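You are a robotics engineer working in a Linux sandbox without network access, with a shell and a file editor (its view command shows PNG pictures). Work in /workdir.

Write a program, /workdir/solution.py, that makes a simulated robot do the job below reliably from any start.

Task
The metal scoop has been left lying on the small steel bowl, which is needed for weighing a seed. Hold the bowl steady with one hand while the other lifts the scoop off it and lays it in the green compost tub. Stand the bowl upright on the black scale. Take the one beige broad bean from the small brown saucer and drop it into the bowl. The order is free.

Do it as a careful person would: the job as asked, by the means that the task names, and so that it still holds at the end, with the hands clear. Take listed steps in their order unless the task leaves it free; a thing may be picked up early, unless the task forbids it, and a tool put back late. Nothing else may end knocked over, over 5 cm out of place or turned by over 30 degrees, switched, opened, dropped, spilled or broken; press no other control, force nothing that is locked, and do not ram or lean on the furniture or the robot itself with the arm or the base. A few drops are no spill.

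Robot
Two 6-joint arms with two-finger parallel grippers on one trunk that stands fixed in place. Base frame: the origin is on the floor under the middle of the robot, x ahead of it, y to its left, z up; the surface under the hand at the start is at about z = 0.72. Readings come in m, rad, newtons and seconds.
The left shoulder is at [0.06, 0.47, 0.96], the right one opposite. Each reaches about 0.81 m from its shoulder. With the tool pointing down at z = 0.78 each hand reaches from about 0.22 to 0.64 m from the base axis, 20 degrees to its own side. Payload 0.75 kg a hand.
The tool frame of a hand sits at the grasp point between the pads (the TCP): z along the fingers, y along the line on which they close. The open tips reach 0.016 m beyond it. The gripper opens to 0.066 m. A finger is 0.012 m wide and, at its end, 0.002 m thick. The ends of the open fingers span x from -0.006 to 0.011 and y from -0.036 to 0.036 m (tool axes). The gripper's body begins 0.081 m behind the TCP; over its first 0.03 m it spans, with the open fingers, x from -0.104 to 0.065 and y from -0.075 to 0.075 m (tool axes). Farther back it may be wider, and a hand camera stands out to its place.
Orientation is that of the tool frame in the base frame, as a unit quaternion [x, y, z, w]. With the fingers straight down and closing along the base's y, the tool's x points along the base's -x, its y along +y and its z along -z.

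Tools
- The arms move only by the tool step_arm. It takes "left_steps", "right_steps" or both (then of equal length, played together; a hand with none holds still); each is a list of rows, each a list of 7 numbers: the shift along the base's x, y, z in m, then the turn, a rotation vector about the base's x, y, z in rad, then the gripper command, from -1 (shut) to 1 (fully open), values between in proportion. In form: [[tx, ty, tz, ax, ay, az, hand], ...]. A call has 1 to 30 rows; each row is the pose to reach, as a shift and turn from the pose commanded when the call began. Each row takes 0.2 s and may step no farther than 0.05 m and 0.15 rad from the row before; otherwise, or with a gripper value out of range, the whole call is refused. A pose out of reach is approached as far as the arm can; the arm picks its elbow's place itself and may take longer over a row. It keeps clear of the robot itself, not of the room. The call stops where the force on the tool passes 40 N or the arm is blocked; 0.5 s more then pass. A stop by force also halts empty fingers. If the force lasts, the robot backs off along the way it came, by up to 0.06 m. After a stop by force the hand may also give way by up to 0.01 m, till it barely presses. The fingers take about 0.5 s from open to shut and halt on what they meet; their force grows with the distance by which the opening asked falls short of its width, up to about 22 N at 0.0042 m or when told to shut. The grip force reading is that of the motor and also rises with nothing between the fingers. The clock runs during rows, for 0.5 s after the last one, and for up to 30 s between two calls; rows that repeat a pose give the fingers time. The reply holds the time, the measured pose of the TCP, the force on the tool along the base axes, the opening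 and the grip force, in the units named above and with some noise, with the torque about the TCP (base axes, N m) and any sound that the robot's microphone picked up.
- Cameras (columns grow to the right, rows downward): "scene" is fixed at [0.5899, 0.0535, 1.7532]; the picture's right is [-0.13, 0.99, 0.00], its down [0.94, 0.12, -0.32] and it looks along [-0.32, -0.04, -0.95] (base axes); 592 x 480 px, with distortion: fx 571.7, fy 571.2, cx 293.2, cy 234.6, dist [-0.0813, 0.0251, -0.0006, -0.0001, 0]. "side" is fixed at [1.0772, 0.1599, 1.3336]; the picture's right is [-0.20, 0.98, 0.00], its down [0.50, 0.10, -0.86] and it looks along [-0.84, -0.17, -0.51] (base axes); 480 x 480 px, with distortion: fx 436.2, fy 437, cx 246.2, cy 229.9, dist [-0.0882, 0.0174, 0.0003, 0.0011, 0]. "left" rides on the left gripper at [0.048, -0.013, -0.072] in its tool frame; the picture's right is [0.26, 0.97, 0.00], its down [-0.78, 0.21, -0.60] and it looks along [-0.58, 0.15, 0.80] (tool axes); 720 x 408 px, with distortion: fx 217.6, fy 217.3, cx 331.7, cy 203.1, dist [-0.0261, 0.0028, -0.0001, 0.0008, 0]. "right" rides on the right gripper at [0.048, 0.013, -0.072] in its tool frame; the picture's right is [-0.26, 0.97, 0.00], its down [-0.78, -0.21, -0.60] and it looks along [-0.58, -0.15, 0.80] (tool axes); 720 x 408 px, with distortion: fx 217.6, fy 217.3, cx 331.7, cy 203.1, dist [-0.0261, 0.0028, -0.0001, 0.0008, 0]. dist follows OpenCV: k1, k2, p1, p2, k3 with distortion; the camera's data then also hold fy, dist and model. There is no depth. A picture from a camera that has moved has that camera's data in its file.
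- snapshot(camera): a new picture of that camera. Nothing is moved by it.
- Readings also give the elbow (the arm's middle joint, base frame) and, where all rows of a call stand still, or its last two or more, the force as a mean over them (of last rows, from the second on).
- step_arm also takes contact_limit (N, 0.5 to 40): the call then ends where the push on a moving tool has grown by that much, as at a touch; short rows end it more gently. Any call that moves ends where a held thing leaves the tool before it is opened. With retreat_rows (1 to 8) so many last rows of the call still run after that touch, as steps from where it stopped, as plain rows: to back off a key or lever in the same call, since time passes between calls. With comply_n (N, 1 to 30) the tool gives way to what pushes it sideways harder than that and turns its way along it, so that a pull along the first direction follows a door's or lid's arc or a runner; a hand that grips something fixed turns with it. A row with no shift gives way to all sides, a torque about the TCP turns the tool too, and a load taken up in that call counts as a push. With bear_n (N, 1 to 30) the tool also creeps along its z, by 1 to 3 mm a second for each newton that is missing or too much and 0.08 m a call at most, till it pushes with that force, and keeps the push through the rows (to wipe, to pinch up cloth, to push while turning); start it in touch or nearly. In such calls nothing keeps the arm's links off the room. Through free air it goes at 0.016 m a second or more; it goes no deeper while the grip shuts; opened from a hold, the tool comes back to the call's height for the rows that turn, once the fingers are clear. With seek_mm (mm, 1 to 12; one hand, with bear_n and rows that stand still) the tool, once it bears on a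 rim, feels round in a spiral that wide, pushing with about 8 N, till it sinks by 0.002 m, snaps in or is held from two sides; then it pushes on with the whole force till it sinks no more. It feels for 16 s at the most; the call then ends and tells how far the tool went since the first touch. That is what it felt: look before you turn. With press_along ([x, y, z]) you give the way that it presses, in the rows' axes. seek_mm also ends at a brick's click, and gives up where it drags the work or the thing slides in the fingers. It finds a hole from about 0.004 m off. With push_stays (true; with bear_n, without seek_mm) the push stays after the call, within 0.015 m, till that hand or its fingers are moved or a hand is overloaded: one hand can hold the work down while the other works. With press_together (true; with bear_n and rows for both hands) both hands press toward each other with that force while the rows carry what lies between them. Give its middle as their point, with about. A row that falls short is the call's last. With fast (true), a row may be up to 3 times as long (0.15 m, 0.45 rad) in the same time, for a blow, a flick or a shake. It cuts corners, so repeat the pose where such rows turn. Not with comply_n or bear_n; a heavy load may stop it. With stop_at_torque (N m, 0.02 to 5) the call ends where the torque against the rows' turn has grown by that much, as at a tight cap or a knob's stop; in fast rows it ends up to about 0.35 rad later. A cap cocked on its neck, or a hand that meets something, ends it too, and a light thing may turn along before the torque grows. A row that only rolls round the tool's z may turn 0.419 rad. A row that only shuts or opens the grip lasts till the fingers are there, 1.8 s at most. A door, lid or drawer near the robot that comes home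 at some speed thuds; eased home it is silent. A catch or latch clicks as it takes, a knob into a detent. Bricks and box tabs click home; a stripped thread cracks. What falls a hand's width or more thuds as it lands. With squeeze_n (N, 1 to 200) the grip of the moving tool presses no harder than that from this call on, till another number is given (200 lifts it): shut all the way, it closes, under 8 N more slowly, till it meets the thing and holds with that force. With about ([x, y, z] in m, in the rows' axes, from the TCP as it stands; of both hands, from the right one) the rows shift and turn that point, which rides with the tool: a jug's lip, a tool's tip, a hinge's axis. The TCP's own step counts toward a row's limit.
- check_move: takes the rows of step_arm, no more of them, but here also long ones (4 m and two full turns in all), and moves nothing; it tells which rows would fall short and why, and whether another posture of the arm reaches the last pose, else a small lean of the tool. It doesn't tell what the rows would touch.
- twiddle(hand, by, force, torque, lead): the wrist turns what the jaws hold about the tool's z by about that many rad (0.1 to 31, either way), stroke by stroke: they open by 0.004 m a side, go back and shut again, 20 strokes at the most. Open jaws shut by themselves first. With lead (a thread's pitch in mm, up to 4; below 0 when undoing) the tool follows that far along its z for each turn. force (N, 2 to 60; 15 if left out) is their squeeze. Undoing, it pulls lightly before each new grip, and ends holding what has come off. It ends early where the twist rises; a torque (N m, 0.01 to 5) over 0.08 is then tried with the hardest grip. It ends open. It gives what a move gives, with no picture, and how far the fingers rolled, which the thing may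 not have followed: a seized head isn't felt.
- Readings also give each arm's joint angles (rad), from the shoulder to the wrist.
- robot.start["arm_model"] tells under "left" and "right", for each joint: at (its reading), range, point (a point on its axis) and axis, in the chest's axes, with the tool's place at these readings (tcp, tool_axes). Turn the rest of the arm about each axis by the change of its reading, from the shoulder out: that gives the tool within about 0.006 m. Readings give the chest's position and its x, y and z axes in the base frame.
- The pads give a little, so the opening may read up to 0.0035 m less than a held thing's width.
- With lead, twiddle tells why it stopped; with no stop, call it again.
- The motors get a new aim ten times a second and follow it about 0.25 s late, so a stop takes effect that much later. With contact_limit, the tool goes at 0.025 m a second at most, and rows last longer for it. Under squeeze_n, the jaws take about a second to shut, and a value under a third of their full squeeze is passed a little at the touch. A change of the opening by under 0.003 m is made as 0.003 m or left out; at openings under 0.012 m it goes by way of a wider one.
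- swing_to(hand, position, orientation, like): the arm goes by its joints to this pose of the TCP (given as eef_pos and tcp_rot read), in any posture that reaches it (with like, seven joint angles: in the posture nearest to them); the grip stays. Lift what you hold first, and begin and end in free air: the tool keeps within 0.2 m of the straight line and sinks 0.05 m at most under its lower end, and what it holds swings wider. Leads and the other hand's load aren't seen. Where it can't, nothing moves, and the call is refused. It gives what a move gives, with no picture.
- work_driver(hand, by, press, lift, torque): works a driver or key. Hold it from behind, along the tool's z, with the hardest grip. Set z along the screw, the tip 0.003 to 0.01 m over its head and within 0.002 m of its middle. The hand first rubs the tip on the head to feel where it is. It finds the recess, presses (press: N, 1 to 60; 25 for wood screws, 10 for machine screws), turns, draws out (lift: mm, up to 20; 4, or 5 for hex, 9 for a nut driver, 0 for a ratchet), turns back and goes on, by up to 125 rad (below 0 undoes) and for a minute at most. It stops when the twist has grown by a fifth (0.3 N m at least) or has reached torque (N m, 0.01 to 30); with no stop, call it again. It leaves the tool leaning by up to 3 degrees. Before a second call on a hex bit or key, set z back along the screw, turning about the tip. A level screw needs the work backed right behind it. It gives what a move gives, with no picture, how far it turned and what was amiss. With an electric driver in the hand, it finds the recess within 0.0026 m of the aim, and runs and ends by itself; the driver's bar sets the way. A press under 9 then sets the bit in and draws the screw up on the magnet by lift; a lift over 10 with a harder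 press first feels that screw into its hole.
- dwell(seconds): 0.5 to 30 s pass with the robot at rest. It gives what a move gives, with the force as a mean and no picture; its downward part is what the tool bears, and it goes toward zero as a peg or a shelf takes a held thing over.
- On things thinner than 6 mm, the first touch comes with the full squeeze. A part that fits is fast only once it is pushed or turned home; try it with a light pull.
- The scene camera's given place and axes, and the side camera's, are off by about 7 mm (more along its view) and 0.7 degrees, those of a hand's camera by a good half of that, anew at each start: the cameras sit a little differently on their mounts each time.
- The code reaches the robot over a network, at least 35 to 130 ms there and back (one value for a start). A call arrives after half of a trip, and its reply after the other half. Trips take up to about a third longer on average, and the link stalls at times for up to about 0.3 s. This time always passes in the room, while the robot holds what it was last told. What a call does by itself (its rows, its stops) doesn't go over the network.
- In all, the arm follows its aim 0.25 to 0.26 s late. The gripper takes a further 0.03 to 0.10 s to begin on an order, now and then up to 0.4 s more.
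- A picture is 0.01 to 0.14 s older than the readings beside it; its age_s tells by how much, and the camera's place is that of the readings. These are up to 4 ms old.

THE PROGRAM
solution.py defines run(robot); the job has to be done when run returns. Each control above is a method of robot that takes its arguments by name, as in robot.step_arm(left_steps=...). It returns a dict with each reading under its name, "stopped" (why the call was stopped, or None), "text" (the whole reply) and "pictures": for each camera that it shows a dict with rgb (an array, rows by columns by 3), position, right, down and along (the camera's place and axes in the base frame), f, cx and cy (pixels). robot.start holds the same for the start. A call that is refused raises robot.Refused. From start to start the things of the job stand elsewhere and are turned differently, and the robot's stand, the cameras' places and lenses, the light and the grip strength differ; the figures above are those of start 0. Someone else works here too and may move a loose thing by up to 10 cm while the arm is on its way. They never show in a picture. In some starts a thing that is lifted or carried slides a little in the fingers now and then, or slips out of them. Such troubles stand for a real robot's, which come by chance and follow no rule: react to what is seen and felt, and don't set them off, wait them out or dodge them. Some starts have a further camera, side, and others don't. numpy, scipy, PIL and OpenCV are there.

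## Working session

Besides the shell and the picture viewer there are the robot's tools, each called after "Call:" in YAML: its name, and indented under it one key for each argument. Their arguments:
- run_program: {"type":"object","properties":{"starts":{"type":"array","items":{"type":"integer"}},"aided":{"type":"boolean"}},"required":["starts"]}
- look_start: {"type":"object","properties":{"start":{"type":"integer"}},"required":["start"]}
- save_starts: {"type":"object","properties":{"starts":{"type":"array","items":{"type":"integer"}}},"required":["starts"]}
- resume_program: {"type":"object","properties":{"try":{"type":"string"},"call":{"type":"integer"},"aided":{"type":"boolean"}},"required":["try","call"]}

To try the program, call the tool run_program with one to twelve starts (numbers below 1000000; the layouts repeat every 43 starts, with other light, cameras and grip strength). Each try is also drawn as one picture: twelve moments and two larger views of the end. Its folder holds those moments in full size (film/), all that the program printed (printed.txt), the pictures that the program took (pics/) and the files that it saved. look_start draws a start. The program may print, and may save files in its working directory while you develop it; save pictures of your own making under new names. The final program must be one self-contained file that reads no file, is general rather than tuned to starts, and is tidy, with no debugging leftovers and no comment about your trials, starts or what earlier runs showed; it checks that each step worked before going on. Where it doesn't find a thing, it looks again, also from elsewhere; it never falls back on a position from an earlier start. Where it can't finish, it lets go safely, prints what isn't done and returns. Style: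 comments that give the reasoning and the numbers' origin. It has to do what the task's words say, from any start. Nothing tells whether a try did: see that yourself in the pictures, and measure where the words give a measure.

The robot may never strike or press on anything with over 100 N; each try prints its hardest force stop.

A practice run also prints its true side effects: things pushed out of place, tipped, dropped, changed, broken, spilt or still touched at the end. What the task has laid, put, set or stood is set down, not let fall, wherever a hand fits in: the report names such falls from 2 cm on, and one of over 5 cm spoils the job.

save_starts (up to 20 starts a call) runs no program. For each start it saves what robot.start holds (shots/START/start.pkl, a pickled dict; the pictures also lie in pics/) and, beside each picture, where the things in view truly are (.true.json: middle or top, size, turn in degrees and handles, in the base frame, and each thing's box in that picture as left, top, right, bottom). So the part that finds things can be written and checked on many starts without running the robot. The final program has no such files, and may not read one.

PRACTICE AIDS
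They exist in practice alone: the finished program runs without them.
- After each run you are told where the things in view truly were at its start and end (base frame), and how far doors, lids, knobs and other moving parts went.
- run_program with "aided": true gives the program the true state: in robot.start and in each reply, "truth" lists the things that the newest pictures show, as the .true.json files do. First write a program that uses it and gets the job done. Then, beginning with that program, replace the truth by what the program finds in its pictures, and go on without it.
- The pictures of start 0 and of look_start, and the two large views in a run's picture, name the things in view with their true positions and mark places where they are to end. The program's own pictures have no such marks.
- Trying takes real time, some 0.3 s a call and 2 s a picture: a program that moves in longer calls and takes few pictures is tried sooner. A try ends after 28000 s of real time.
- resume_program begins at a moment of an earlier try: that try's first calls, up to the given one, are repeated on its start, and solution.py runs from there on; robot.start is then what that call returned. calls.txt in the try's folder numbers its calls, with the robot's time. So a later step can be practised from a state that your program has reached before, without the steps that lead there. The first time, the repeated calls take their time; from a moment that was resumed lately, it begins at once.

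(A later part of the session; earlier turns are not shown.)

```bash
cd /workdir && cat src/d_view.py src/e_hand.py
```

```text
# ---------------------------------------------------------------- seeing

# The steps, in pixels, by which a large outline is fitted: from far off and from nearby.
LADDERS = [(12.0, 6.0, 3.0, 1.5), (6.0, 3.0, 1.5)]


def ramp(value, low, high):
    return np.clip((value - low) / (high - low), 0.0, 1.0)


def search(score, start, spread, rounds, count):
    """Climb a rough score: draw many tries and move the cloud to the best eighth."""
    draws = np.random.default_rng(0)
    mean, cloud = np.array(start, float), np.diag(np.square(spread))
    for _ in range(rounds):
        tries = draws.multivariate_normal(mean, cloud, count)
        tries[0] = mean
        best = tries[np.argsort(-score(tries))[:count // 8]] - mean
        mean, cloud = mean + best.mean(0), 0.3 * cloud + 0.7 * best.T @ best / len(best)
    return mean


def silhouette(points, eye):
    """The closed outline of a convex part as seen from `eye`, and the outward normals
    of the planes through the eye and its edges."""
    rays = unit(points - eye)
    mid = unit(rays.max(0) + rays.min(0))
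    flat = rays @ tool_frame(mid, np.roll(mid, 1) + [0.3, -0.7, 0.1])
    order = cv2.convexHull((flat[:, :2] / flat[:, 2:].clip(0.02) * 1e4).astype(np.float32), returnPoints=False)
    ring = points[np.append(order, order[0])]
    normals = unit(np.cross(ring[:-1] - eye, ring[1:] - eye))
    return ring, normals * -np.sign(normals @ unit(rays.mean(0)))[:, None]


def behind(normals, rays):
    return (rays @ normals.T < 0).all(-1)


def merit(fit, sight, doubt):
    """The score of each try.

    A hidden probe counts as a middling one, so that nothing is gained by hiding. `doubt`, the
    squared distance from what was expected, weighs little: it only settles what the picture leaves open.
    """
    return (fit * sight + 0.3 * (1 - sight)).mean(1) - 0.015 * doubt


class Sighting(Place):
    """A thing's place as fitted to a picture, with the camera's tip that goes with it.

    `quality` is how well the outline's visible share, `sight`, fits the picture.
    """

    def __init__(self, p, R, tip, score, fit, sight):
        super().__init__(p, R)
        self.tip, self.score = tip, score
        self.quality, self.sight = (fit * sight).sum() / (sight.sum() + 1), sight.mean()


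class View:
    """A picture with its camera, and what each pixel's colour speaks for."""

    def __init__(self, picture):
        self.rgb = picture["rgb"]
        self.eye = np.array(picture["position"], float)
        self.axes = Rotation.from_matrix([picture["right"], picture["down"], picture["along"]]).as_matrix()
        self.focus = np.array([picture["f"], picture.get("fy", picture["f"])])
        self.centre = np.array([picture["cx"], picture["cy"]])
        self.bend = picture.get("dist", [0.0, 0.0])[:2]     # the other terms make under 0.5 px
        self.seen = np.ones(self.rgb.shape[:2], np.float32)
        # The point about which the camera may be tipped, by how much it is thought to be
        # (rad, about x and y), and how far that and its height may be off. A fixed camera's
        # given place is good to about 12 mm along its view; its tip is left to the hand cameras.
        self.pivot, self.tip, self.tip_doubt, self.height_doubt = self.eye, np.zeros(2), 0.002, 0.012
        self.blurred = {}

    @cached_property
    def colours(self):
        """Each colour class from 0 to 1, and lightness, judged against the bench's wood.

        The wood fills much of any picture and takes the same colour cast as the rest.
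        In logarithms of colour ratios, steel is 0.3 or more bluer than it, the tub 0.2
        greener, the saucer 0.35 redder and the bean 0.03 to 0.09 yellower.
        """
        rgb = cv2.GaussianBlur(self.rgb.astype(np.float32), (0, 0), 0.7)
        r, g, b = np.log(rgb + 15).transpose(2, 0, 1)
        blue, green = b - r, g - r
        wood = (rgb[..., 0] > 90) & (rgb[..., 0] < 245) & (blue < -0.2) & (green < -0.03) & (green > 0.6 * blue)
        # With next to no wood in sight, its tone in white light has to do.
        tone = [np.median(v[wood]) for v in (blue, green, g)] if wood.mean() > 0.01 else [-0.45, -0.19, 5.0]
        blue, green, light = blue - tone[0], green - tone[1], g - tone[2]
        # Where red is burnt out, wood looks pale and the saucer shows only by its lack of green.
        burnt = ramp(rgb[..., 0], 238, 252) * ramp(rgb[..., 0] - rgb[..., 2], 3, 15)
        leafy = ramp(green - 0.45 * blue, 0.08, 0.18) * (1 - burnt)
        red = np.maximum(ramp(-green, 0.15, 0.35) * ramp(0.45 * blue - green, 0.08, 0.2),
                         burnt * ramp(-green, 0.0, 0.12))
        # Steel that mirrors the bench is brown, but much darker than it.
        grey = np.maximum(ramp(blue, 0.08, 0.3), ramp(-light, 0.65, 1.0)) * (1 - leafy) * (1 - red) * (1 - burnt)
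        beige = (1 - red) * ramp(-blue, -0.25, -0.1)
        yellow = ramp(green - 0.45 * blue, -0.015, 0.045) * ramp(light, -1.0, -0.6) * ramp(-blue, -0.2, -0.05)
        # Steel is lighter than compost and the scale, which are grey too, and white where it glints.
        steel = np.maximum(grey * ramp(light, -1.75, -1.25), ramp(np.float32(self.rgb.min(2)), 205, 235))
        return {"grey": grey, "steel": steel, "green": leafy, "red": red, "beige": beige, "yellow": yellow,
                "light": 1.5 * light}

    def pixels(self, points):
        """Column and row of points in the base frame, with the lens's distortion."""
        local = (points - self.eye) @ self.axes.T
        flat = local[..., :2] / local[..., 2:].clip(1e-4)
        r2 = (flat ** 2).sum(-1, keepdims=True).clip(0, 6)
        return flat * (1 + self.bend[0] * r2 + self.bend[1] * r2 ** 2) * self.focus + self.centre

    def sample(self, image, points):
        at = self.pixels(points).clip(-9, 2000).astype(np.float32)
        return cv2.remap(image, at[..., 0], at[..., 1], cv2.INTER_LINEAR)

    def hide(self, parts):
        """Leave out what lies behind these convex parts (points in the base frame)."""
        height, width = self.seen.shape
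        grid = np.dstack(np.meshgrid(np.arange(0.5, width, 2), np.arange(0.5, height, 2)))
        flat = bent = (grid - self.centre) / self.focus
        for _ in range(4):
            r2 = (flat ** 2).sum(-1, keepdims=True)
            flat = bent / (1 + self.bend[0] * r2 + self.bend[1] * r2 ** 2)
        rays = np.dstack([flat, np.ones(flat.shape[:2])]) @ self.axes
        hidden = np.any([behind(silhouette(part, self.eye)[1], rays) for part in parts], axis=0)
        self.seen *= 1 - cv2.dilate(cv2.resize(hidden.astype(np.float32), (width, height)), np.ones((5, 5)))
        self.blurred = {}

    def layers(self, colours, blur):
        """Red, green, blue, the seen share and the classes of these colours, blurred."""
        key = (*colours, blur)
        if key not in self.blurred:
            stack = np.dstack([self.rgb, self.seen] + [self.colours[colour] for colour in colours])
            self.blurred[key] = cv2.GaussianBlur(stack.astype(np.float32), (0, 0), blur)
        return self.blurred[key]

    def as_seen(self, points, tip):
        """Where points seem to be if the camera is tipped by `tip` about its pivot."""
        return self.pivot + (points - self.pivot) @ turn([*tip, 0]).T

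    def probes(self, shape, place, offset):
        """Pairs of points `offset` pixels inside and outside the outline, and each pair's layer."""
        eye = place.inverse().of(self.eye)
        points, normals, channels, covers = [], [], [], []
        for part in shape.parts:
            ring, planes = silhouette(part[0], eye)
            rays = unit(ring - eye)
            run = np.r_[0, np.cumsum(np.linalg.norm(np.diff(rays, axis=0), axis=1))]
            at = np.arange(0, run[-1], min(shape.radius / np.linalg.norm(eye) / 16, 0.035))
            nearness = np.interp(at, run, 1 / np.linalg.norm(ring - eye, axis=1))
            spots = eye + np.column_stack([np.interp(at, run, rays[:, k]) for k in range(3)]) / nearness[:, None]
            free = np.ones(len(at), bool)
            for cover in covers:
                free &= behind(cover, spots - eye) == (part is shape.floor)
            points.append(spots[free])
            normals.append(planes[np.searchsorted(run, at, "right") - 1][free])
            channels.append(np.full(free.sum(), 4 + shape.colours.index(part[1])))
            covers.append(planes)
        points, normals = np.vstack(points), np.vstack(normals)
        step = normals * np.linalg.norm(points - eye, axis=1, keepdims=True) * offset / self.focus[0]
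        return np.vstack([points - step, points + step]), np.concatenate(channels)

    def agreement(self, layers, points, channels):
        """For each probe: how well it fits (up to 1), and how far it is in sight.

        Half of the fit is an edge of any kind, and half the thing's colour lying on its inner side.
        """
        inner, outer = np.split(self.sample(layers, points), 2, axis=-2)
        change = inner - outer
        level = (inner[..., :3].sum(-1) + outer[..., :3].sum(-1)) / 6
        contrast = np.linalg.norm(change[..., :3], axis=-1) / (level + 40)
        fit = 0.5 * contrast / (contrast + 0.25) + 0.5 * change[:, np.arange(len(channels)), channels].clip(-1, 1)
        return fit, ramp(np.minimum(inner[..., 3], outer[..., 3]), 0.6, 0.95)

    def refine(self, shape, place, offsets, anchor=None):
        """Fit a shape's outline to the picture, from coarse to fine, starting at `place`.

        Sought are the thing's place and turn and how the camera is tipped. The thing is
        expected at the height of `place`, give or take the camera's doubt, and within about
        2 cm and 5 degrees of `anchor`: that keeps a half-seen outline from sliding along itself.
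        """
        state = np.r_[self.as_seen(place.p, self.tip), 0.0, self.tip]
        pixel = np.linalg.norm(place.p - self.eye) / self.focus[0]

        def poses(tries):
            tipped = turn(np.column_stack([tries[:, 4:], np.zeros(len(tries))]))
            level = self.pivot + np.einsum("nji,nj->ni", tipped, tries[:, :3] - self.pivot)
            return level, tipped @ turn(tries[:, 3:4] * UP) @ place.R

        def score(tries):
            level, axes = poses(tries)
            fit, sight = self.agreement(layers, tries[:, None, :3] + points @ axes.transpose(0, 2, 1), channels)
            doubt = ((level[:, 2] - place.p[2]) / self.height_doubt) ** 2
            doubt += (((tries[:, 4:] - self.tip) / self.tip_doubt) ** 2).sum(1)
            if anchor is not None:
                doubt += (((level - anchor.p)[:, :2] / 0.02) ** 2).sum(1) + (tries[:, 3] / 0.08) ** 2
            return merit(fit, sight, doubt)

        for offset in offsets:
            layers = self.layers(shape.colours, 0.5 * offset)
            points, channels = self.probes(shape, Place(state[:3], poses(state[None])[1][0]), offset)
            # The tries spread about as far as the probes reach.
            slack = 1.3 * offset * pixel
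            swing = slack / shape.radius
            spread = [slack, slack, min(2 * slack, self.height_doubt), swing if shape.period else 1e-6,
                      *[min(1.5 * swing, self.tip_doubt)] * 2]
            state = search(score, state, spread, 7, 160)
        level, axes = poses(state[None])
        fit, sight = self.agreement(layers, state[None, None, :3] + points @ axes.transpose(0, 2, 1), channels)
        return Sighting(level[0], turn(state[3] * UP) @ place.R, state[4:], score(state[None])[0], fit, sight)

    def candidates(self, shape, near, reach, count=3, yaws=None):
        """Likely places within `reach` of `near`, at these turns or any: the shape's plan is
        slid and turned over the picture as it would look from straight above."""
        cell = min(0.004, shape.radius / 8)
        half, band = int(shape.radius / cell) + 5, 3
        steps = np.arange(-int(reach / cell) - half, int(reach / cell) + half + 1) * cell
        xs, ys = np.meshgrid(near[0] + steps, near[1] + steps)
        plane = self.as_seen(np.dstack([xs, ys, np.full(xs.shape, near[2] + shape.top)]), self.tip)
        layers = self.sample(self.layers([shape.colour], 1.0), plane)
        neutral = {"light": 0.0, "yellow": 0.2}.get(shape.colour, 0.5)     # what a hidden pixel counts as
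        plan = ((layers[..., 4] - neutral) * layers[..., 3]).astype(np.float32)
        if yaws is None:
            yaws = np.arange(0, shape.period or 1, np.degrees(2.5 * cell / shape.radius))
        disc = cv2.getStructuringElement(cv2.MORPH_ELLIPSE, (2 * band + 1,) * 2)
        matches = []
        for yaw in yaws:
            body = np.zeros((2 * half + 1,) * 2, np.uint8)
            for corners, colour in [shape.floor] if shape.top == BOWL_FLOOR else shape.parts:
                spots = (corners @ about_z(yaw).T)[:, :2] / cell + half
                cv2.fillConvexPoly(body, cv2.convexHull(np.round(spots * 8).astype(np.int32)), 1, shift=3)
            around = cv2.dilate(body, disc) - body
            if shape.hollow:
                around += cv2.erode(body, disc, iterations=4)
                body -= cv2.erode(body, disc)
            stencil = body / body.sum() - around / around.sum()
            matches.append(cv2.matchTemplate(plan, stencil.astype(np.float32), cv2.TM_CCORR))
        matches = np.array(matches)
        xs, ys = xs[half:-half, half:-half], ys[half:-half, half:-half]
        matches[:, (np.hypot(xs - near[0], ys - near[1]) > reach) | (xs < FREE_X[0]) | (xs > FREE_X[1])] = -9
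        places = []
        for _ in range(count):
            k, i, j = np.unravel_index(matches.argmax(), matches.shape)
            places.append(Place([xs[i, j], ys[i, j], near[2]], about_z(yaws[k])))
            alike = np.abs(wrap(np.array(yaws) - yaws[k], shape.period or 360)) < 25
            matches[alike[:, None, None] & (np.hypot(xs - xs[i, j], ys - ys[i, j]) < 0.4 * shape.radius)] = -9
        return places

    def best(self, shape, starts, anchor=None):
        """The best fit from these starts. A large outline is also tried from far off."""
        size = shape.radius * self.focus[0] / np.linalg.norm(starts[0].p - self.eye)
        ladders = LADDERS if size > 60 else [(3.0, 1.5)] if size > 12 else [(1.5, 1.0)]
        fits = [self.refine(shape, start, offsets, anchor) for start in starts for offsets in ladders]
        return max(fits, key=lambda fit: fit.score)

    def find(self, shape, guess, reach):
        """The best place for a shape within `reach` of a guess, at the guess's height."""
        starts = self.candidates(shape, guess.p, reach)
        tilt = about_z(-guess.yaw) @ guess.R
        tilted = [Place(start.p, start.R @ tilt) for start in starts]
        return self.best(shape, tilted + [guess, Place(starts[0].p, guess.R)])

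    def track(self, shape, last):
        """The place of a thing that was seen before: near there, unless it fits clearly better elsewhere.

        It may have been moved by 10 cm, and two views differ by some 3 cm. Its old turn is
        tried before any other, since a lone corner in sight fits a turned thing nearly as well.
        """
        found = self.best(shape, [last], last)
        for yaws in ([last.yaw], None) if shape.period else (None,):
            other = self.best(shape, self.candidates(shape, last.p, 0.13, 2, yaws))
            if other.score > found.score + 0.03:
                found = other
        return found

    def fit_slanted(self, shape, start, doubt, offsets):
        """Fit a thing that may lie at any slant, with the camera's tip taken as known.

        `doubt` is how far its place (three values) and its turn (three, rad) may be off `start`.
        """
        def places(tries):
            return start.p + tries[:, :3], turn(tries[:, 3:]) @ start.R

        def agreement(tries):
            p, R = places(tries)
            return self.agreement(layers, self.as_seen(p[:, None] + points @ R.transpose(0, 2, 1), self.tip), channels)

        def score(tries):
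            return merit(*agreement(tries), ((tries / doubt) ** 2).sum(1))

        state = np.zeros(6)
        for offset in offsets:
            layers = self.layers(shape.colours, 0.5 * offset)
            (p,), (R,) = places(state[None])
            points, channels = self.probes(shape, Place(self.as_seen(p, self.tip), turn([*self.tip, 0]) @ R), offset)
            slack = 1.3 * offset * np.linalg.norm(p - self.eye) / self.focus[0]
            spread = slack * np.array([1, 1, 2, 2, 2, 1]) / np.repeat([1, shape.radius], 3)
            state = search(score, state, np.minimum(spread, doubt), 7, 160)
        (p,), (R,) = places(state[None])
        return Sighting(p, R, self.tip, score(state[None])[0], *agreement(state[None]))

    def settle(self, tip, height_doubt):
        """Take this picture's tip as known from a larger thing in it, and its heights nearly so."""
        self.tip, self.tip_doubt, self.height_doubt = tip, 0.002, height_doubt


# ---------------------------------------------------------------- a hand with its camera

LOOKING = leaning(0, 0, 180)    # straight down with the camera behind, so that it looks ahead
SIDEWAYS = leaning(0, 0, -90)   # with the camera on the right, which keeps the gripper's long side off the deck
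REACH = 0.575                   # shoulder to wrist, 3 cm short of a straight arm: there the force reading runs away
EMPTY = 0.0004                  # shut on nothing the gap reads 0, on sheet steel 0.8 mm or more
ROOMY_X = 0.256                 # from here on the gripper clears the deck with its fingertips on the bench
CLEAR = 0.89                    # with the TCP this high, the hand passes over tub and crates


class Hand(Arm):
    """An arm with the camera on its gripper.

    The hand truly lies up to 2 cm and 6 degrees off its reading, and the camera some
    millimetres off its given place. So the camera's place is found from the fingertips in
    its pictures, and the hand is only ever aimed by what its own camera has seen nearby.
    """

    def __init__(self, robot, side):
        super().__init__(robot, side)
        self.sign = 1 if side == "left" else -1
        self.shift, self.records = np.zeros(3), []      # the camera's error, in the tool's axes
        self.tip = np.zeros(2)                          # how far the reading is tipped (rad)
        self.load, self.hold = None, None               # the held shape and its place in the hand
        self.taken = None                               # the pose in which it was taken
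        self.calibrate(robot.start["pictures"][side])

    def calibrate(self, picture):
        """Fit the camera's place to the outline of the fingers' ends in the last pictures.

        The black fingers show only against the bench, so several backgrounds are needed.
        """
        view = View(picture)
        view.eye, view.axes = self.pose.inverse().of(view.eye), view.axes @ self.pose.R
        spots, normals = [], []
        for side in (1, -1):
            corners = finger(FINGER_END, self.gap, side)
            for a, b, count in zip(corners, corners[1:], (10, 6, 12)):
                spots.append(a + (b - a) * np.linspace(0.12, 0.88, count)[:, None])
                normals.append(side * np.cross(unit(spots[-1] - view.eye), unit(b - a)))
        spots = np.vstack(spots)
        pixel = unit(np.vstack(normals)) * np.linalg.norm(spots - view.eye, axis=1, keepdims=True) / view.focus[0]
        self.records = self.records[-7:] + [(view, spots, pixel)]

        def score(shifts):
            total = 0.0
            for (view, spots, pixel), grey in zip(self.records, greys):
                inside, outside = (view.sample(grey, spots + way * offset * pixel - shifts[:, None]) for way in (-1, 1))
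                total = total + np.tanh((outside - inside) / (inside + outside + 30) * 3).mean(1)
            return total / len(greys)

        # From coarse to fine: a camera sits about 4 mm off its given place, and 16 mm at the worst.
        self.shift = np.zeros(3)
        for offset, spread, count in ((8.0, 0.007, 600), (3.0, 0.002, 200), (1.2, 0.0007, 120)):
            greys = [cv2.GaussianBlur(view.rgb.mean(2, np.float32), (0, 0), 0.55 * offset)
                     for view, _, _ in self.records]
            self.shift = search(score, self.shift, [spread] * 3, 6, count)
        CALIB(self, score)

    def fingers(self):
        """The fingers' convex parts in the base frame."""
        return [self.pose.of(finger(part, self.gap, side)) for part in FINGER_PARTS for side in (1, -1)]

    def carried(self):
        """The load's convex parts, with 4 mm for the doubt in its hold."""
        parts = self.load.parts if self.load else []
        return [padded((self.pose @ self.hold).of(corners), 0.004) for corners, _ in parts]

    def bulk(self):
        """Convex parts that enclose the whole arm, as others see it; its links are 8 cm thick."""
        wrist = self.pose.back(0.2).p
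        links = [padded([wrist, self.elbow], 0.06), padded([self.elbow, self.shoulder], 0.06)]
        return self.fingers() + [padded(self.pose.of(part), 0.01) for part in HAND_PARTS] + links + self.carried()

    def look(self, past_load=True):
        """A new picture, with the fingers and, if need be, the load left out."""
        picture = self.robot.snapshot(camera=self.side)["pictures"][self.side]
        if self.gap > 0.012 and not self.load:      # the fingers' inner edges show only with a gap between them
            self.calibrate(picture)
        view = View(picture)
        view.eye = view.eye + self.pose.R @ self.shift
        view.pivot, view.tip, view.tip_doubt = self.pose.p, self.tip, 0.06      # rad: half the largest error
        view.hide(self.fingers() + [view.as_seen(DECK, self.tip)] + (self.carried() if past_load else []))
        LOOK(self, picture, view)
        return view

    def look_over(self, point):
        """A picture from 30 cm above the bench; the point lies 5 cm ahead, where the fingers leave it free."""
        self.withdraw()
        self.opening = OPEN
        self.go(self.nearest(Place([point[0] - 0.05, point[1], 1.02], LOOKING)), 0.2)
        return self.look()

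    def hover(self, point):
        """Go to 12 cm over a point for a closer look, but keep the open fingers off the deck."""
        self.withdraw()
        self.opening = OPEN
        self.go(self.nearest(self.as_read(Place([max(point[0], ROOMY_X), point[1], point[2] + 0.12], SIDEWAYS))))

    def enter(self, pose):
        """Feel along the fingers up to a pose. Returns whether they met something, with 8 N or so, on the way."""
        distance = (pose.p - self.pose.p) @ pose.R[:, 2]
        return self.feel(pose.back(distance), pose.R[:, 2], distance, 0.005, 0.004)

    def take(self, shape, hold, squeeze=200):
        """Shut the fingers on a thing whose place in the hand is to be `hold`."""
        STEP('at ' + shape.name, self)
        self.grip(0, squeeze)
        if self.gap < EMPTY:
            raise Trouble(f"the fingers shut beside the {shape.name}")
        self.load, self.hold, self.taken = shape, hold, self.pose
        STEP('held ' + shape.name, self)

    def check_grip(self):
        if self.gap < EMPTY:
            raise Trouble(f"the {self.load.name} is not between the fingers")

    def check_hold(self):
        """Measure how the load sits in the fingers; it may have slid or swung about them."""
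        # A bowl may hang 9 degrees (0.15 rad) askew; its turn about its own axis does not show.
        doubt = np.array([0.02, 0.02, 0.008, 0.15, 0.15, 0.01])
        view = self.look(past_load=False)
        found = view.fit_slanted(self.load, self.true_pose() @ self.hold, doubt, (6.0, 3.0, 1.5))
        FOUND(self.load, found)
        if found.quality > self.load.sure:
            self.hold = self.true_pose().inverse() @ found

    def release(self, opening):
        """Open the fingers on a load that has got to its place."""
        self.check_grip()
        self.load = None
        self.grip(opening)

    def let_go(self):
        """Set a load down where it was taken from or, failing that, right where it is; then park."""
        if self.load:
            if np.linalg.norm(self.pose.p - self.taken.p) > 0.015:
                try:
                    self.carry(self.nearest(self.taken.moved(UP * 0.1)))
                    self.go(self.taken.moved(UP * 0.012), 0.06)
                except Trouble as trouble:
                    print(f"let_go: {trouble}")
                self.lower(self.pose, self.pose.p[2] - BENCH)
            self.load = None
            self.grip(self.gap + 0.017)
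        self.park()

    def as_read(self, pose):
        """What the readings are to be when the hand truly has this pose."""
        return Place(pose.p, turn([*self.tip, 0]) @ pose.R)

    def true_pose(self):
        """The reading without its tip."""
        return Place(self.pose.p, turn([*-self.tip, 0]) @ self.pose.R)

    def overreach(self, pose):
        """By how much a pose lies beyond easy reach; the wrist is 20 cm behind the TCP."""
        return np.linalg.norm(pose.back(0.2).p - self.shoulder) - REACH

    def first_fit(self, postures, pose_for):
        """The first of these postures whose pose is in easy reach from 12 cm off, and 6 mm clear of the deck."""
        for posture in postures:
            pose = self.as_read(pose_for(posture))
            there = self.overreach(pose) < 0 and self.line(pose.back(0.12))
            path = there and self.line(pose, q=there[-1])
            nearer = pose.moved([-0.006, 0, 0])
            # A wrist that is straighter than 0.25 rad has to spin for every small step.
            if path and path[-1][4] > 0.25 and self.clear_at([nearer.back(0.12), nearer]):
                return posture
        raise Trouble(f"the {self.side} hand finds no posture for {np.round(pose.p, 2)}")

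    def nearest(self, pose):
        """The pose, drawn toward the shoulder until the arm gets there."""
        inward = unit((self.shoulder - pose.p) * [1, 1, 0])
        for distance in np.arange(0, 0.4, 0.02):
            near = pose.moved(inward * distance)
            if self.overreach(near) < 0.005 and self.line(near):
                return near
        raise Trouble(f"the {self.side} hand does not get near {np.round(pose.p, 2)}")

    def carry(self, pose):
        """Take the load to a pose: up first, then across, and only then turned and down."""
        load, goal = self.pose @ self.hold, pose @ self.hold
        rise = UP * max(goal.p[2] - load.p[2], 0.0)
        across = (goal.p - load.p) * [1, 1, 0]
        if rise[2] > 0.01:
            self.go(self.pose.moved(rise), 0.08)
        if np.linalg.norm(across) > 0.1 and self.line(self.pose.moved(across / 2)):
            self.go(self.pose.moved(across / 2), 0.12)
            STEP('midway ' + self.load.name, self)
        self.go(pose, 0.1)
        self.check_grip()

    def withdraw(self):
        """Out along the fingers and up, to above everything on the bench."""
        if self.pose.p[2] < CLEAR - 0.01:
            self.go(self.pose.back(0.04), 0.06)
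            self.go(self.nearest(self.pose.moved(UP * max(CLEAR - self.pose.p[2], 0.0))))

    def park(self):
        """To the hand's own side, out of the other arm's and the fixed cameras' way."""
        self.withdraw()
        self.opening = OPEN
        rest = Place([0.29, 0.35 * self.sign, 1.05], LOOKING)
        if np.linalg.norm(rest.p - self.pose.p) > 0.03:
            self.go(rest, 0.25)
```

```bash
cd /workdir && cat src/a_head.py src/b_arm.py; sed -n 305,380p src/f_job.py
```

```text
"""Clear the scoop off the bowl, stand the bowl on the scale and put the bean into it.

The right hand pinches the bowl's rim and keeps it while the left hand pinches the
scoop's side wall, lifts the scoop off and lays it in the tub. The right hand then
carries the bowl to the scale and fetches the bean. If the saucer stands so near the
robot's deck that the hand has no room over it, it is first drawn out by some 3 cm.

Things are found by fitting their known outlines to the pictures. Every grasp is closed
in on with the hand's own camera, every step is checked by a look afterwards, and a step
that has not worked is taken up again from what the cameras show then.

Lengths are in metres and angles in degrees unless a name says otherwise.
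"""
from functools import cached_property

import cv2
import numpy as np
from scipy.spatial.transform import Rotation

UP = np.array([0.0, 0.0, 1.0])
BENCH = 0.72            # height of the bench top
FREE_X = 0.18, 0.58     # its free strip, from the robot's deck to the plant crates
MID_X = sum(FREE_X) / 2


class Trouble(Exception):
    """A step that did not work; the text says what was seen or felt."""


# ---------------------------------------------------------------- geometry

def unit(v):
    v = np.asarray(v, float)
    return v / np.linalg.norm(v, axis=-1, keepdims=True)


def turn(rotvec):
    return Rotation.from_rotvec(rotvec).as_matrix()


def rotvec(matrix):
    return Rotation.from_matrix(matrix).as_rotvec()


def about_z(angle):
    return turn(UP * np.radians(angle))


def heading(azimuth):
    """The level unit vector at this angle from the base's x."""
    return about_z(azimuth)[:, 0]


def azimuth_of(v):
    return np.degrees(np.arctan2(v[1], v[0]))


def wrap(angle, period=360.0):
    return (angle + period / 2) % period - period / 2


class Place:
    """Where a thing is: the origin and the axes of its own frame."""

    def __init__(self, p, R):
        self.p, self.R = np.asarray(p, float), R

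    @property
    def yaw(self):
        return azimuth_of(self.R[:, 0])

    def of(self, points):
        """Points of this frame in the frame that it stands in."""
        return self.p + np.asarray(points, float) @ self.R.T

    def __matmul__(self, inner):
        return Place(self.of(inner.p), self.R @ inner.R)

    def inverse(self):
        return Place(-self.p @ self.R, self.R.T)

    def moved(self, shift):
        return Place(self.p + shift, self.R)

    def back(self, distance):
        """A hand's pose, drawn back along its fingers."""
        return self.moved(-distance * self.R[:, 2])


def tool_frame(fingers, camera_side):
    """Tool axes with z along `fingers` and x, the camera's side, nearest to `camera_side`."""
    z = unit(fingers)
    x = unit(camera_side - z * (z @ camera_side))
    return np.column_stack([x, np.cross(z, x), z])


def leaning(azimuth, lean, camera_azimuth):
    """A hand that points down, its wrist tipped by `lean` toward `azimuth`."""
    back = UP * np.cos(np.radians(lean)) + heading(azimuth) * np.sin(np.radians(lean))
    return tool_frame(-back, heading(camera_azimuth))


def astride(outward, slope, lean):
    """A hand astride a wall that flares toward `outward` by `slope`.

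    The wrist is tipped along the wall by `lean`, toward the camera's side.
    """
    along = np.cross(UP, outward)
    slope, lean = np.radians([slope, lean])
    wall = UP * np.cos(slope) + outward * np.sin(slope)
    return tool_frame(-(wall * np.cos(lean) + along * np.sin(lean)), along)



# ---------------------------------------------------------------- moving an arm

OPEN = 0.066                            # widest opening of the fingers
TIPS = np.array([0.0034, 0.0, 0.016])   # the middle of the fingertips, in the tool's axes
JOINTS = [0, 1, 3, 4, 5, 6]             # the third of the seven listed joints is fixed


class Arm:
    """One arm, moved along straight lines with its joints' friction made up for.

    A moving joint trails its command: at the shoulder by 1 to 2 cm at the fingertips. The
    lag has four parts: a constant, the sag under the arm's weight, the friction, and the
    friction that this weight adds. Each joint is commanded ahead of its path by that lag,
    and the four parts are learnt from every move (a Kalman filter for each joint).
    """

    # The parts (rad, and rad per metre of lever) from waist to wrist, as to-and-fro
    # moves measure them, and how far they may be off.
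    LAG = np.array([[0, 0, 0.002, 0], [0, 0, 0.005, 0.035], [0, 0, 0.001, 0.03],
                    [0, 0, 0.001, 0.03], [0, 0, 0.002, 0.03], [0, 0, 0.002, 0]], float)
    LAG_DOUBT = np.array([0.02, 0.03, 0.002, 0.008])

    def __init__(self, robot, side):
        self.robot, self.side = robot, side
        start = robot.start
        model = start["arm_model"][side]
        chest, axes = np.array(start["chest position"]), np.array(start["chest axes"])
        self.rest = np.array(model["at"])[JOINTS]
        self.limits = np.array(model["range"])[JOINTS]
        self.points = chest + np.array(model["point"])[JOINTS] @ axes
        self.axes = unit(np.array(model["axis"])[JOINTS] @ axes)
        self.rest_p = chest + np.array(model["tcp"]) @ axes
        self.rest_R = Rotation.from_matrix((np.array(model["tool_axes"]) @ axes).T).as_matrix()
        self.shoulder = self.points[1]
        self.sense(start)
        self.aim = self.pose                # the pose last commanded
        self.opening = OPEN
        self.way = np.zeros(6)              # the way that each joint last turned
        self.lag = self.LAG.copy()
        self.doubt = np.array([np.diag(self.LAG_DOUBT ** 2)] * 6)

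    def sense(self, reply):
        def reading(name):
            return np.array(reply[f"{self.side}_{name}"], float)
        self.pose = Place(reading("eef_pos"), Rotation.from_quat(reading("tcp_rot")).as_matrix())
        self.gap, self.elbow = float(reading("finger_gap")), reading("elbow")
        # The joint readings are coarser than the tool's, so they only seed the angles.
        seed = reading("joint angles")[JOINTS]
        self.q = self.inverse(self.pose, seed, margin=-1.0)
        if self.q is None:
            self.q = seed

    def forward(self, q):
        """The tool's pose and the Jacobian at these joint angles."""
        R, shift = np.eye(3), np.zeros(3)
        axes, points = [], []
        for axis, point, step in zip(self.axes, self.points, turn(self.axes * (q - self.rest)[:, None])):
            axes.append(R @ axis)
            points.append(R @ point + shift)
            shift = shift + R @ (point - step @ point)
            R = R @ step
        p = R @ self.rest_p + shift
        return Place(p, R @ self.rest_R), np.hstack([np.cross(axes, p - np.array(points)), axes]).T

    def inverse(self, pose, seed, margin=0.06):
        """The joint angles near `seed` for a pose, or None if it is not `margin` (rad) within their range."""
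        q = np.array(seed)
        for _ in range(40):
            at, jacobian = self.forward(q)
            miss = np.r_[pose.p - at.p, rotvec(pose.R @ at.R.T)]
            if np.abs(miss).max() < 2e-5:
                inside = (q > self.limits[:, 0] + margin) & (q < self.limits[:, 1] - margin)
                return q if inside.all() else None
            step = jacobian.T @ np.linalg.solve(jacobian @ jacobian.T + 1e-6 * np.eye(6), miss)
            q += step / max(1.0, np.abs(step).max() / 0.3)
        return None

    def line(self, pose, speed=0.15, q=None):
        """Joint angles, row by row, along the straight line to a pose; None if it has a gap.

        The line starts and ends slowly, since a joint that arrives fast coasts on.
        """
        q = self.q if q is None else q
        start = self.forward(q)[0]
        shift, swing = pose.p - start.p, rotvec(pose.R @ start.R.T)
        # The peak speed is 1.5 times the mean, 0.5 rad/s for a turn, and a row lasts 0.2 s.
        seconds = 1.5 * max(np.linalg.norm(shift) / speed, np.linalg.norm(swing) / 0.5)
        path = []
        for share in (1 - np.cos(np.linspace(0, np.pi, int(seconds / 0.2) + 3)[1:])) / 2:
            before, q = q, self.inverse(Place(start.p + shift * share, turn(swing * share) @ start.R), q)
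            if q is None or np.abs(q - before).max() > 0.6:    # a leap like that is the wrist flipping over
                return None
            path.append(q)
        return path

    def lag_terms(self, q):
        """What the lag's four parts are multiplied by. The weight acts 12 cm behind the TCP."""
        pose, jacobian = self.forward(q)
        lever = jacobian[2] - np.cross(jacobian[3:].T, 0.12 * pose.R[:, 2])[:, 2]
        return np.column_stack([np.ones(6), lever, self.way, self.way * np.abs(lever)])

    def command_for(self, q):
        return self.forward(q + (self.lag_terms(q) * self.lag).sum(1))[0]

    def play(self, path, learn=True):
        """Follow a path of joint angles."""
        poses, start, peak = [self.aim], self.q, self.q
        for q in path:
            # A joint changes its way only for more than 1 mrad: half a millimetre at most.
            turns = (np.abs(q - peak) > 0.001) & ((q - peak) * self.way <= 0)
            self.way = np.where(turns, np.sign(q - peak), self.way)
            peak = np.where((q - peak) * self.way > 0, q, peak)
            last, pose = poses[-1], self.command_for(q)
            shift, swing = pose.p - last.p, rotvec(pose.R @ last.R.T)
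            # A row may step by 0.05 m and 0.15 rad, and a call has 30 rows.
            rows = int(max(np.linalg.norm(shift) / 0.048, np.linalg.norm(swing) / 0.145)) + 1
            poses += [Place(last.p + shift * k / rows, turn(swing * k / rows) @ last.R) for k in range(1, rows + 1)]
        poses = poses[1:] + [poses[-1]]
        for first in range(0, len(poses), 30):
            self.send(poses[first:first + 30])
        # The constant drifts by about 8 mrad for each radian that the arm travels.
        self.doubt[:, 0, 0] += (0.008 * np.linalg.norm(self.q - start)) ** 2 + 0.0005 ** 2
        if learn:
            terms = self.lag_terms(path[-1])
            LEARN(self, path[-1], terms)
            spread = np.einsum("jab,jb->ja", self.doubt, terms)
            gain = spread / ((spread * terms).sum(1, keepdims=True) + 0.001 ** 2)
            self.lag += gain * (path[-1] - self.q)[:, None]
            self.doubt -= gain[:, :, None] * spread[:, None, :]

    def rows(self, poses):
        """Poses as the argument of step_arm and check_move."""
        hand = 2 * self.opening / OPEN - 1
        steps = [np.r_[pose.p - self.aim.p, rotvec(pose.R @ self.aim.R.T), hand].tolist() for pose in poses]
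        return {f"{self.side}_steps": steps}

    def send(self, poses, **options):
        """Command these poses as they are, and take the new readings."""
        reply = self.robot.step_arm(**self.rows(poses), **options)
        self.sense(reply)
        self.aim = poses[-1]
        TEXT(self, reply)
        # Friction and sag leave the tool 3 cm off its command at most. Beyond that, or after
        # a stop, the robot has given up the command and holds the pose that it got to.
        if reply["stopped"] or np.linalg.norm(self.aim.p - self.pose.p) > 0.06:
            self.aim = self.pose
            self.doubt[:, 0, 0] += 0.02 ** 2
            raise Trouble(f"the {self.side} arm was stopped: {reply['stopped'] or 'it fell short'}")

    def clear_at(self, poses):
        """Whether the arm gets through these poses without meeting the robot itself."""
        return "fall short" not in self.robot.check_move(**self.rows(poses))["text"]

    def go(self, pose, speed=0.15, learn=True):
        """Go straight to a pose. A move that is short or may touch something says nothing of the lag."""
        path = self.line(pose, speed)
        if path is None:
            raise Trouble(f"the {self.side} hand does not reach {np.round(pose.p, 2)}")
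        self.play(path, learn)
        MOVE(self, pose)

    def feel(self, pose, way, distance, step, give):
        """Go on from a pose in short steps. Returns whether something held the hand back.

        The arm is soft, about 2 N a millimetre, and its force reading is mostly friction.
        So a touch shows best as the tool falling behind: by `give` within two steps, or by
        twice that in all. In free air it loses 2 mm in two steps at the most.
        """
        lags = [max((pose.p - self.pose.p) @ way, 0.0)] * 2
        for depth in np.linspace(0, distance, int(distance / step + 0.5) + 1)[1:]:
            q = self.inverse(pose.moved(way * depth), self.q)
            if q is None:
                raise Trouble(f"the {self.side} hand is at the end of its reach")
            self.play([q], learn=False)
            lags.append((pose.p - self.pose.p) @ way + depth)
            LOWER(self, depth, lags[-1])
            pressed = lags[-1] - max(lags[-3], 0.0)
            if pressed > give or lags[-1] - max(min(lags), 0.0) > 2 * give:
                # Take the push off again, all but a millimetre.
                self.send([self.aim.moved(-way * max(pressed - 0.001, 0.0))] * 2)
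                return True
        return False

    def lower(self, pose, distance):
        """Go down from a pose until something bears the hand, with 6 N or so. Returns whether anything did."""
        return self.feel(pose, -UP, distance, 0.002, 0.0028)

    def rest_a_while(self):
        """Hold still, for fresh readings."""
        self.send([self.aim])

    def grip(self, opening, squeeze=200):
        """Set the fingers and give them the 1.2 s that they may need; 200 N lifts the limit on the squeeze."""
        self.opening = opening
        self.send([self.aim] * 6, squeeze_n=squeeze)
                # Fixed and hand cameras differ by 3.5 cm at most, and a fit wavers by 8 mm and 4 degrees.
                then = then if then and apart(then, tub) < 0.035 else tub
                swing = wrap(now.yaw - then.yaw, 180)
                if apart(now, then) > 0.008 or abs(swing) > 4:
                    return Place(tub.p + (now.p - then.p) * [1, 1, 0], about_z(swing) @ tub.R)
                break
        return tub

    def lay_scoop(self):
        """Carry the scoop over the tub, see that the tub is still there, and lower it onto the compost."""
        hand = self.left

        def placed(tub, azimuth):
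            R = about_z(azimuth) @ self.attitude
            p, room = berth(tub, hand.hold.of(SCOOP.corners) @ R.T)
            return Place(p, R), room

        def aim(tub):
            """The hand's pose with the scoop's lowest point at the tub's base.

            The scoop is as long as the tub's floor, so it goes in on a diagonal. With the camera
            toward 65 degrees the hand leans neither over the crates nor into its own arm; that
            gives way, by 10 degrees a millimetre, where the scoop has less than 8 mm of room.
            """
            azimuths = [tub.yaw + end + way * angle for end in (0, 180) for way in (1, -1) for angle in (30, 40)]
            azimuths.sort(key=lambda a: abs(wrap(a - 65)) - 10000 * min(placed(tub, a)[1], 0.008))
            azimuth = hand.first_fit(azimuths, lambda a: placed(tub, a)[0].moved(UP * COMPOST))
            MISS((wrap(azimuth), placed(tub, azimuth)[1] * 1000))
            return hand.as_read(placed(tub, azimuth)[0])

        tub = self.tub_now()
        for _ in range(3):
            pose = aim(tub)
            hand.carry(pose.moved(UP * (TUB_HEIGHT + 0.03)))
            STEP('nearTub', hand)
            aimed, tub = tub, self.tub_now()
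            if apart(aimed, tub) < 0.015 and abs(wrap(aimed.yaw - tub.yaw, 180)) < 6:
                break
        else:
            raise Trouble("the tub does not stay where it is")
        hand.go(pose.moved(UP * (TUB_HEIGHT + 0.012)), 0.05)
        pose = pose.moved(UP * (COMPOST + 0.012))
        hand.go(pose, 0.06, learn=False)
        STEP('intub0', hand)
        # The scoop may give in the fingers unfelt, but 5 cm down it lies on the compost in any case.
        hand.lower(pose, 0.05)
        STEP('intub', hand)
        self.places[TUB.name], self.tub_marks = tub, {}
        self.places[SCOOP.name] = hand.true_pose() @ hand.hold
        hand.release(hand.gap + 0.021)
        STEP('released', hand)

    def in_tub(self, scoop):
        """Whether all of a scoop lies within the tub's rim, and its middle 15 mm below it.

        Where its wall mirrors the compost it looks smaller, and so up to 3 cm lower than it is.
        """
        inside = self.places[TUB.name].inverse() @ scoop
        plan = np.abs(inside.of(SCOOP.corners))[:, :2]
        return 0 < inside.p[2] < TUB_HEIGHT - 0.015 and (plan < TUB.corners.max(0)[:2] + 0.005).all()

    def scoop_seen_in_tub(self):
        """Look into the tub from above. Its own outline tells how that picture is tipped."""
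        view = self.find_tub()
        tub = self.places[TUB.name]
        view.settle(tub.tip, 0.006)
        scoop = self.seek_scoop(view, LIGHT_SCOOP, tub.p, 0.08)
        return scoop and self.in_tub(scoop)

    def scoop_back_on_bowl(self):
        """Whether the scoop lies across the bowl as before, within 35 degrees of the bench's length."""
        last = self.places[STACK.name]
        stack = self.spot(self.right, STACK, self.right.look_over(last.p), last, 0.12)
        return stack and abs(wrap(stack.yaw - 90, 180)) < 35

    def move_scoop(self):
```

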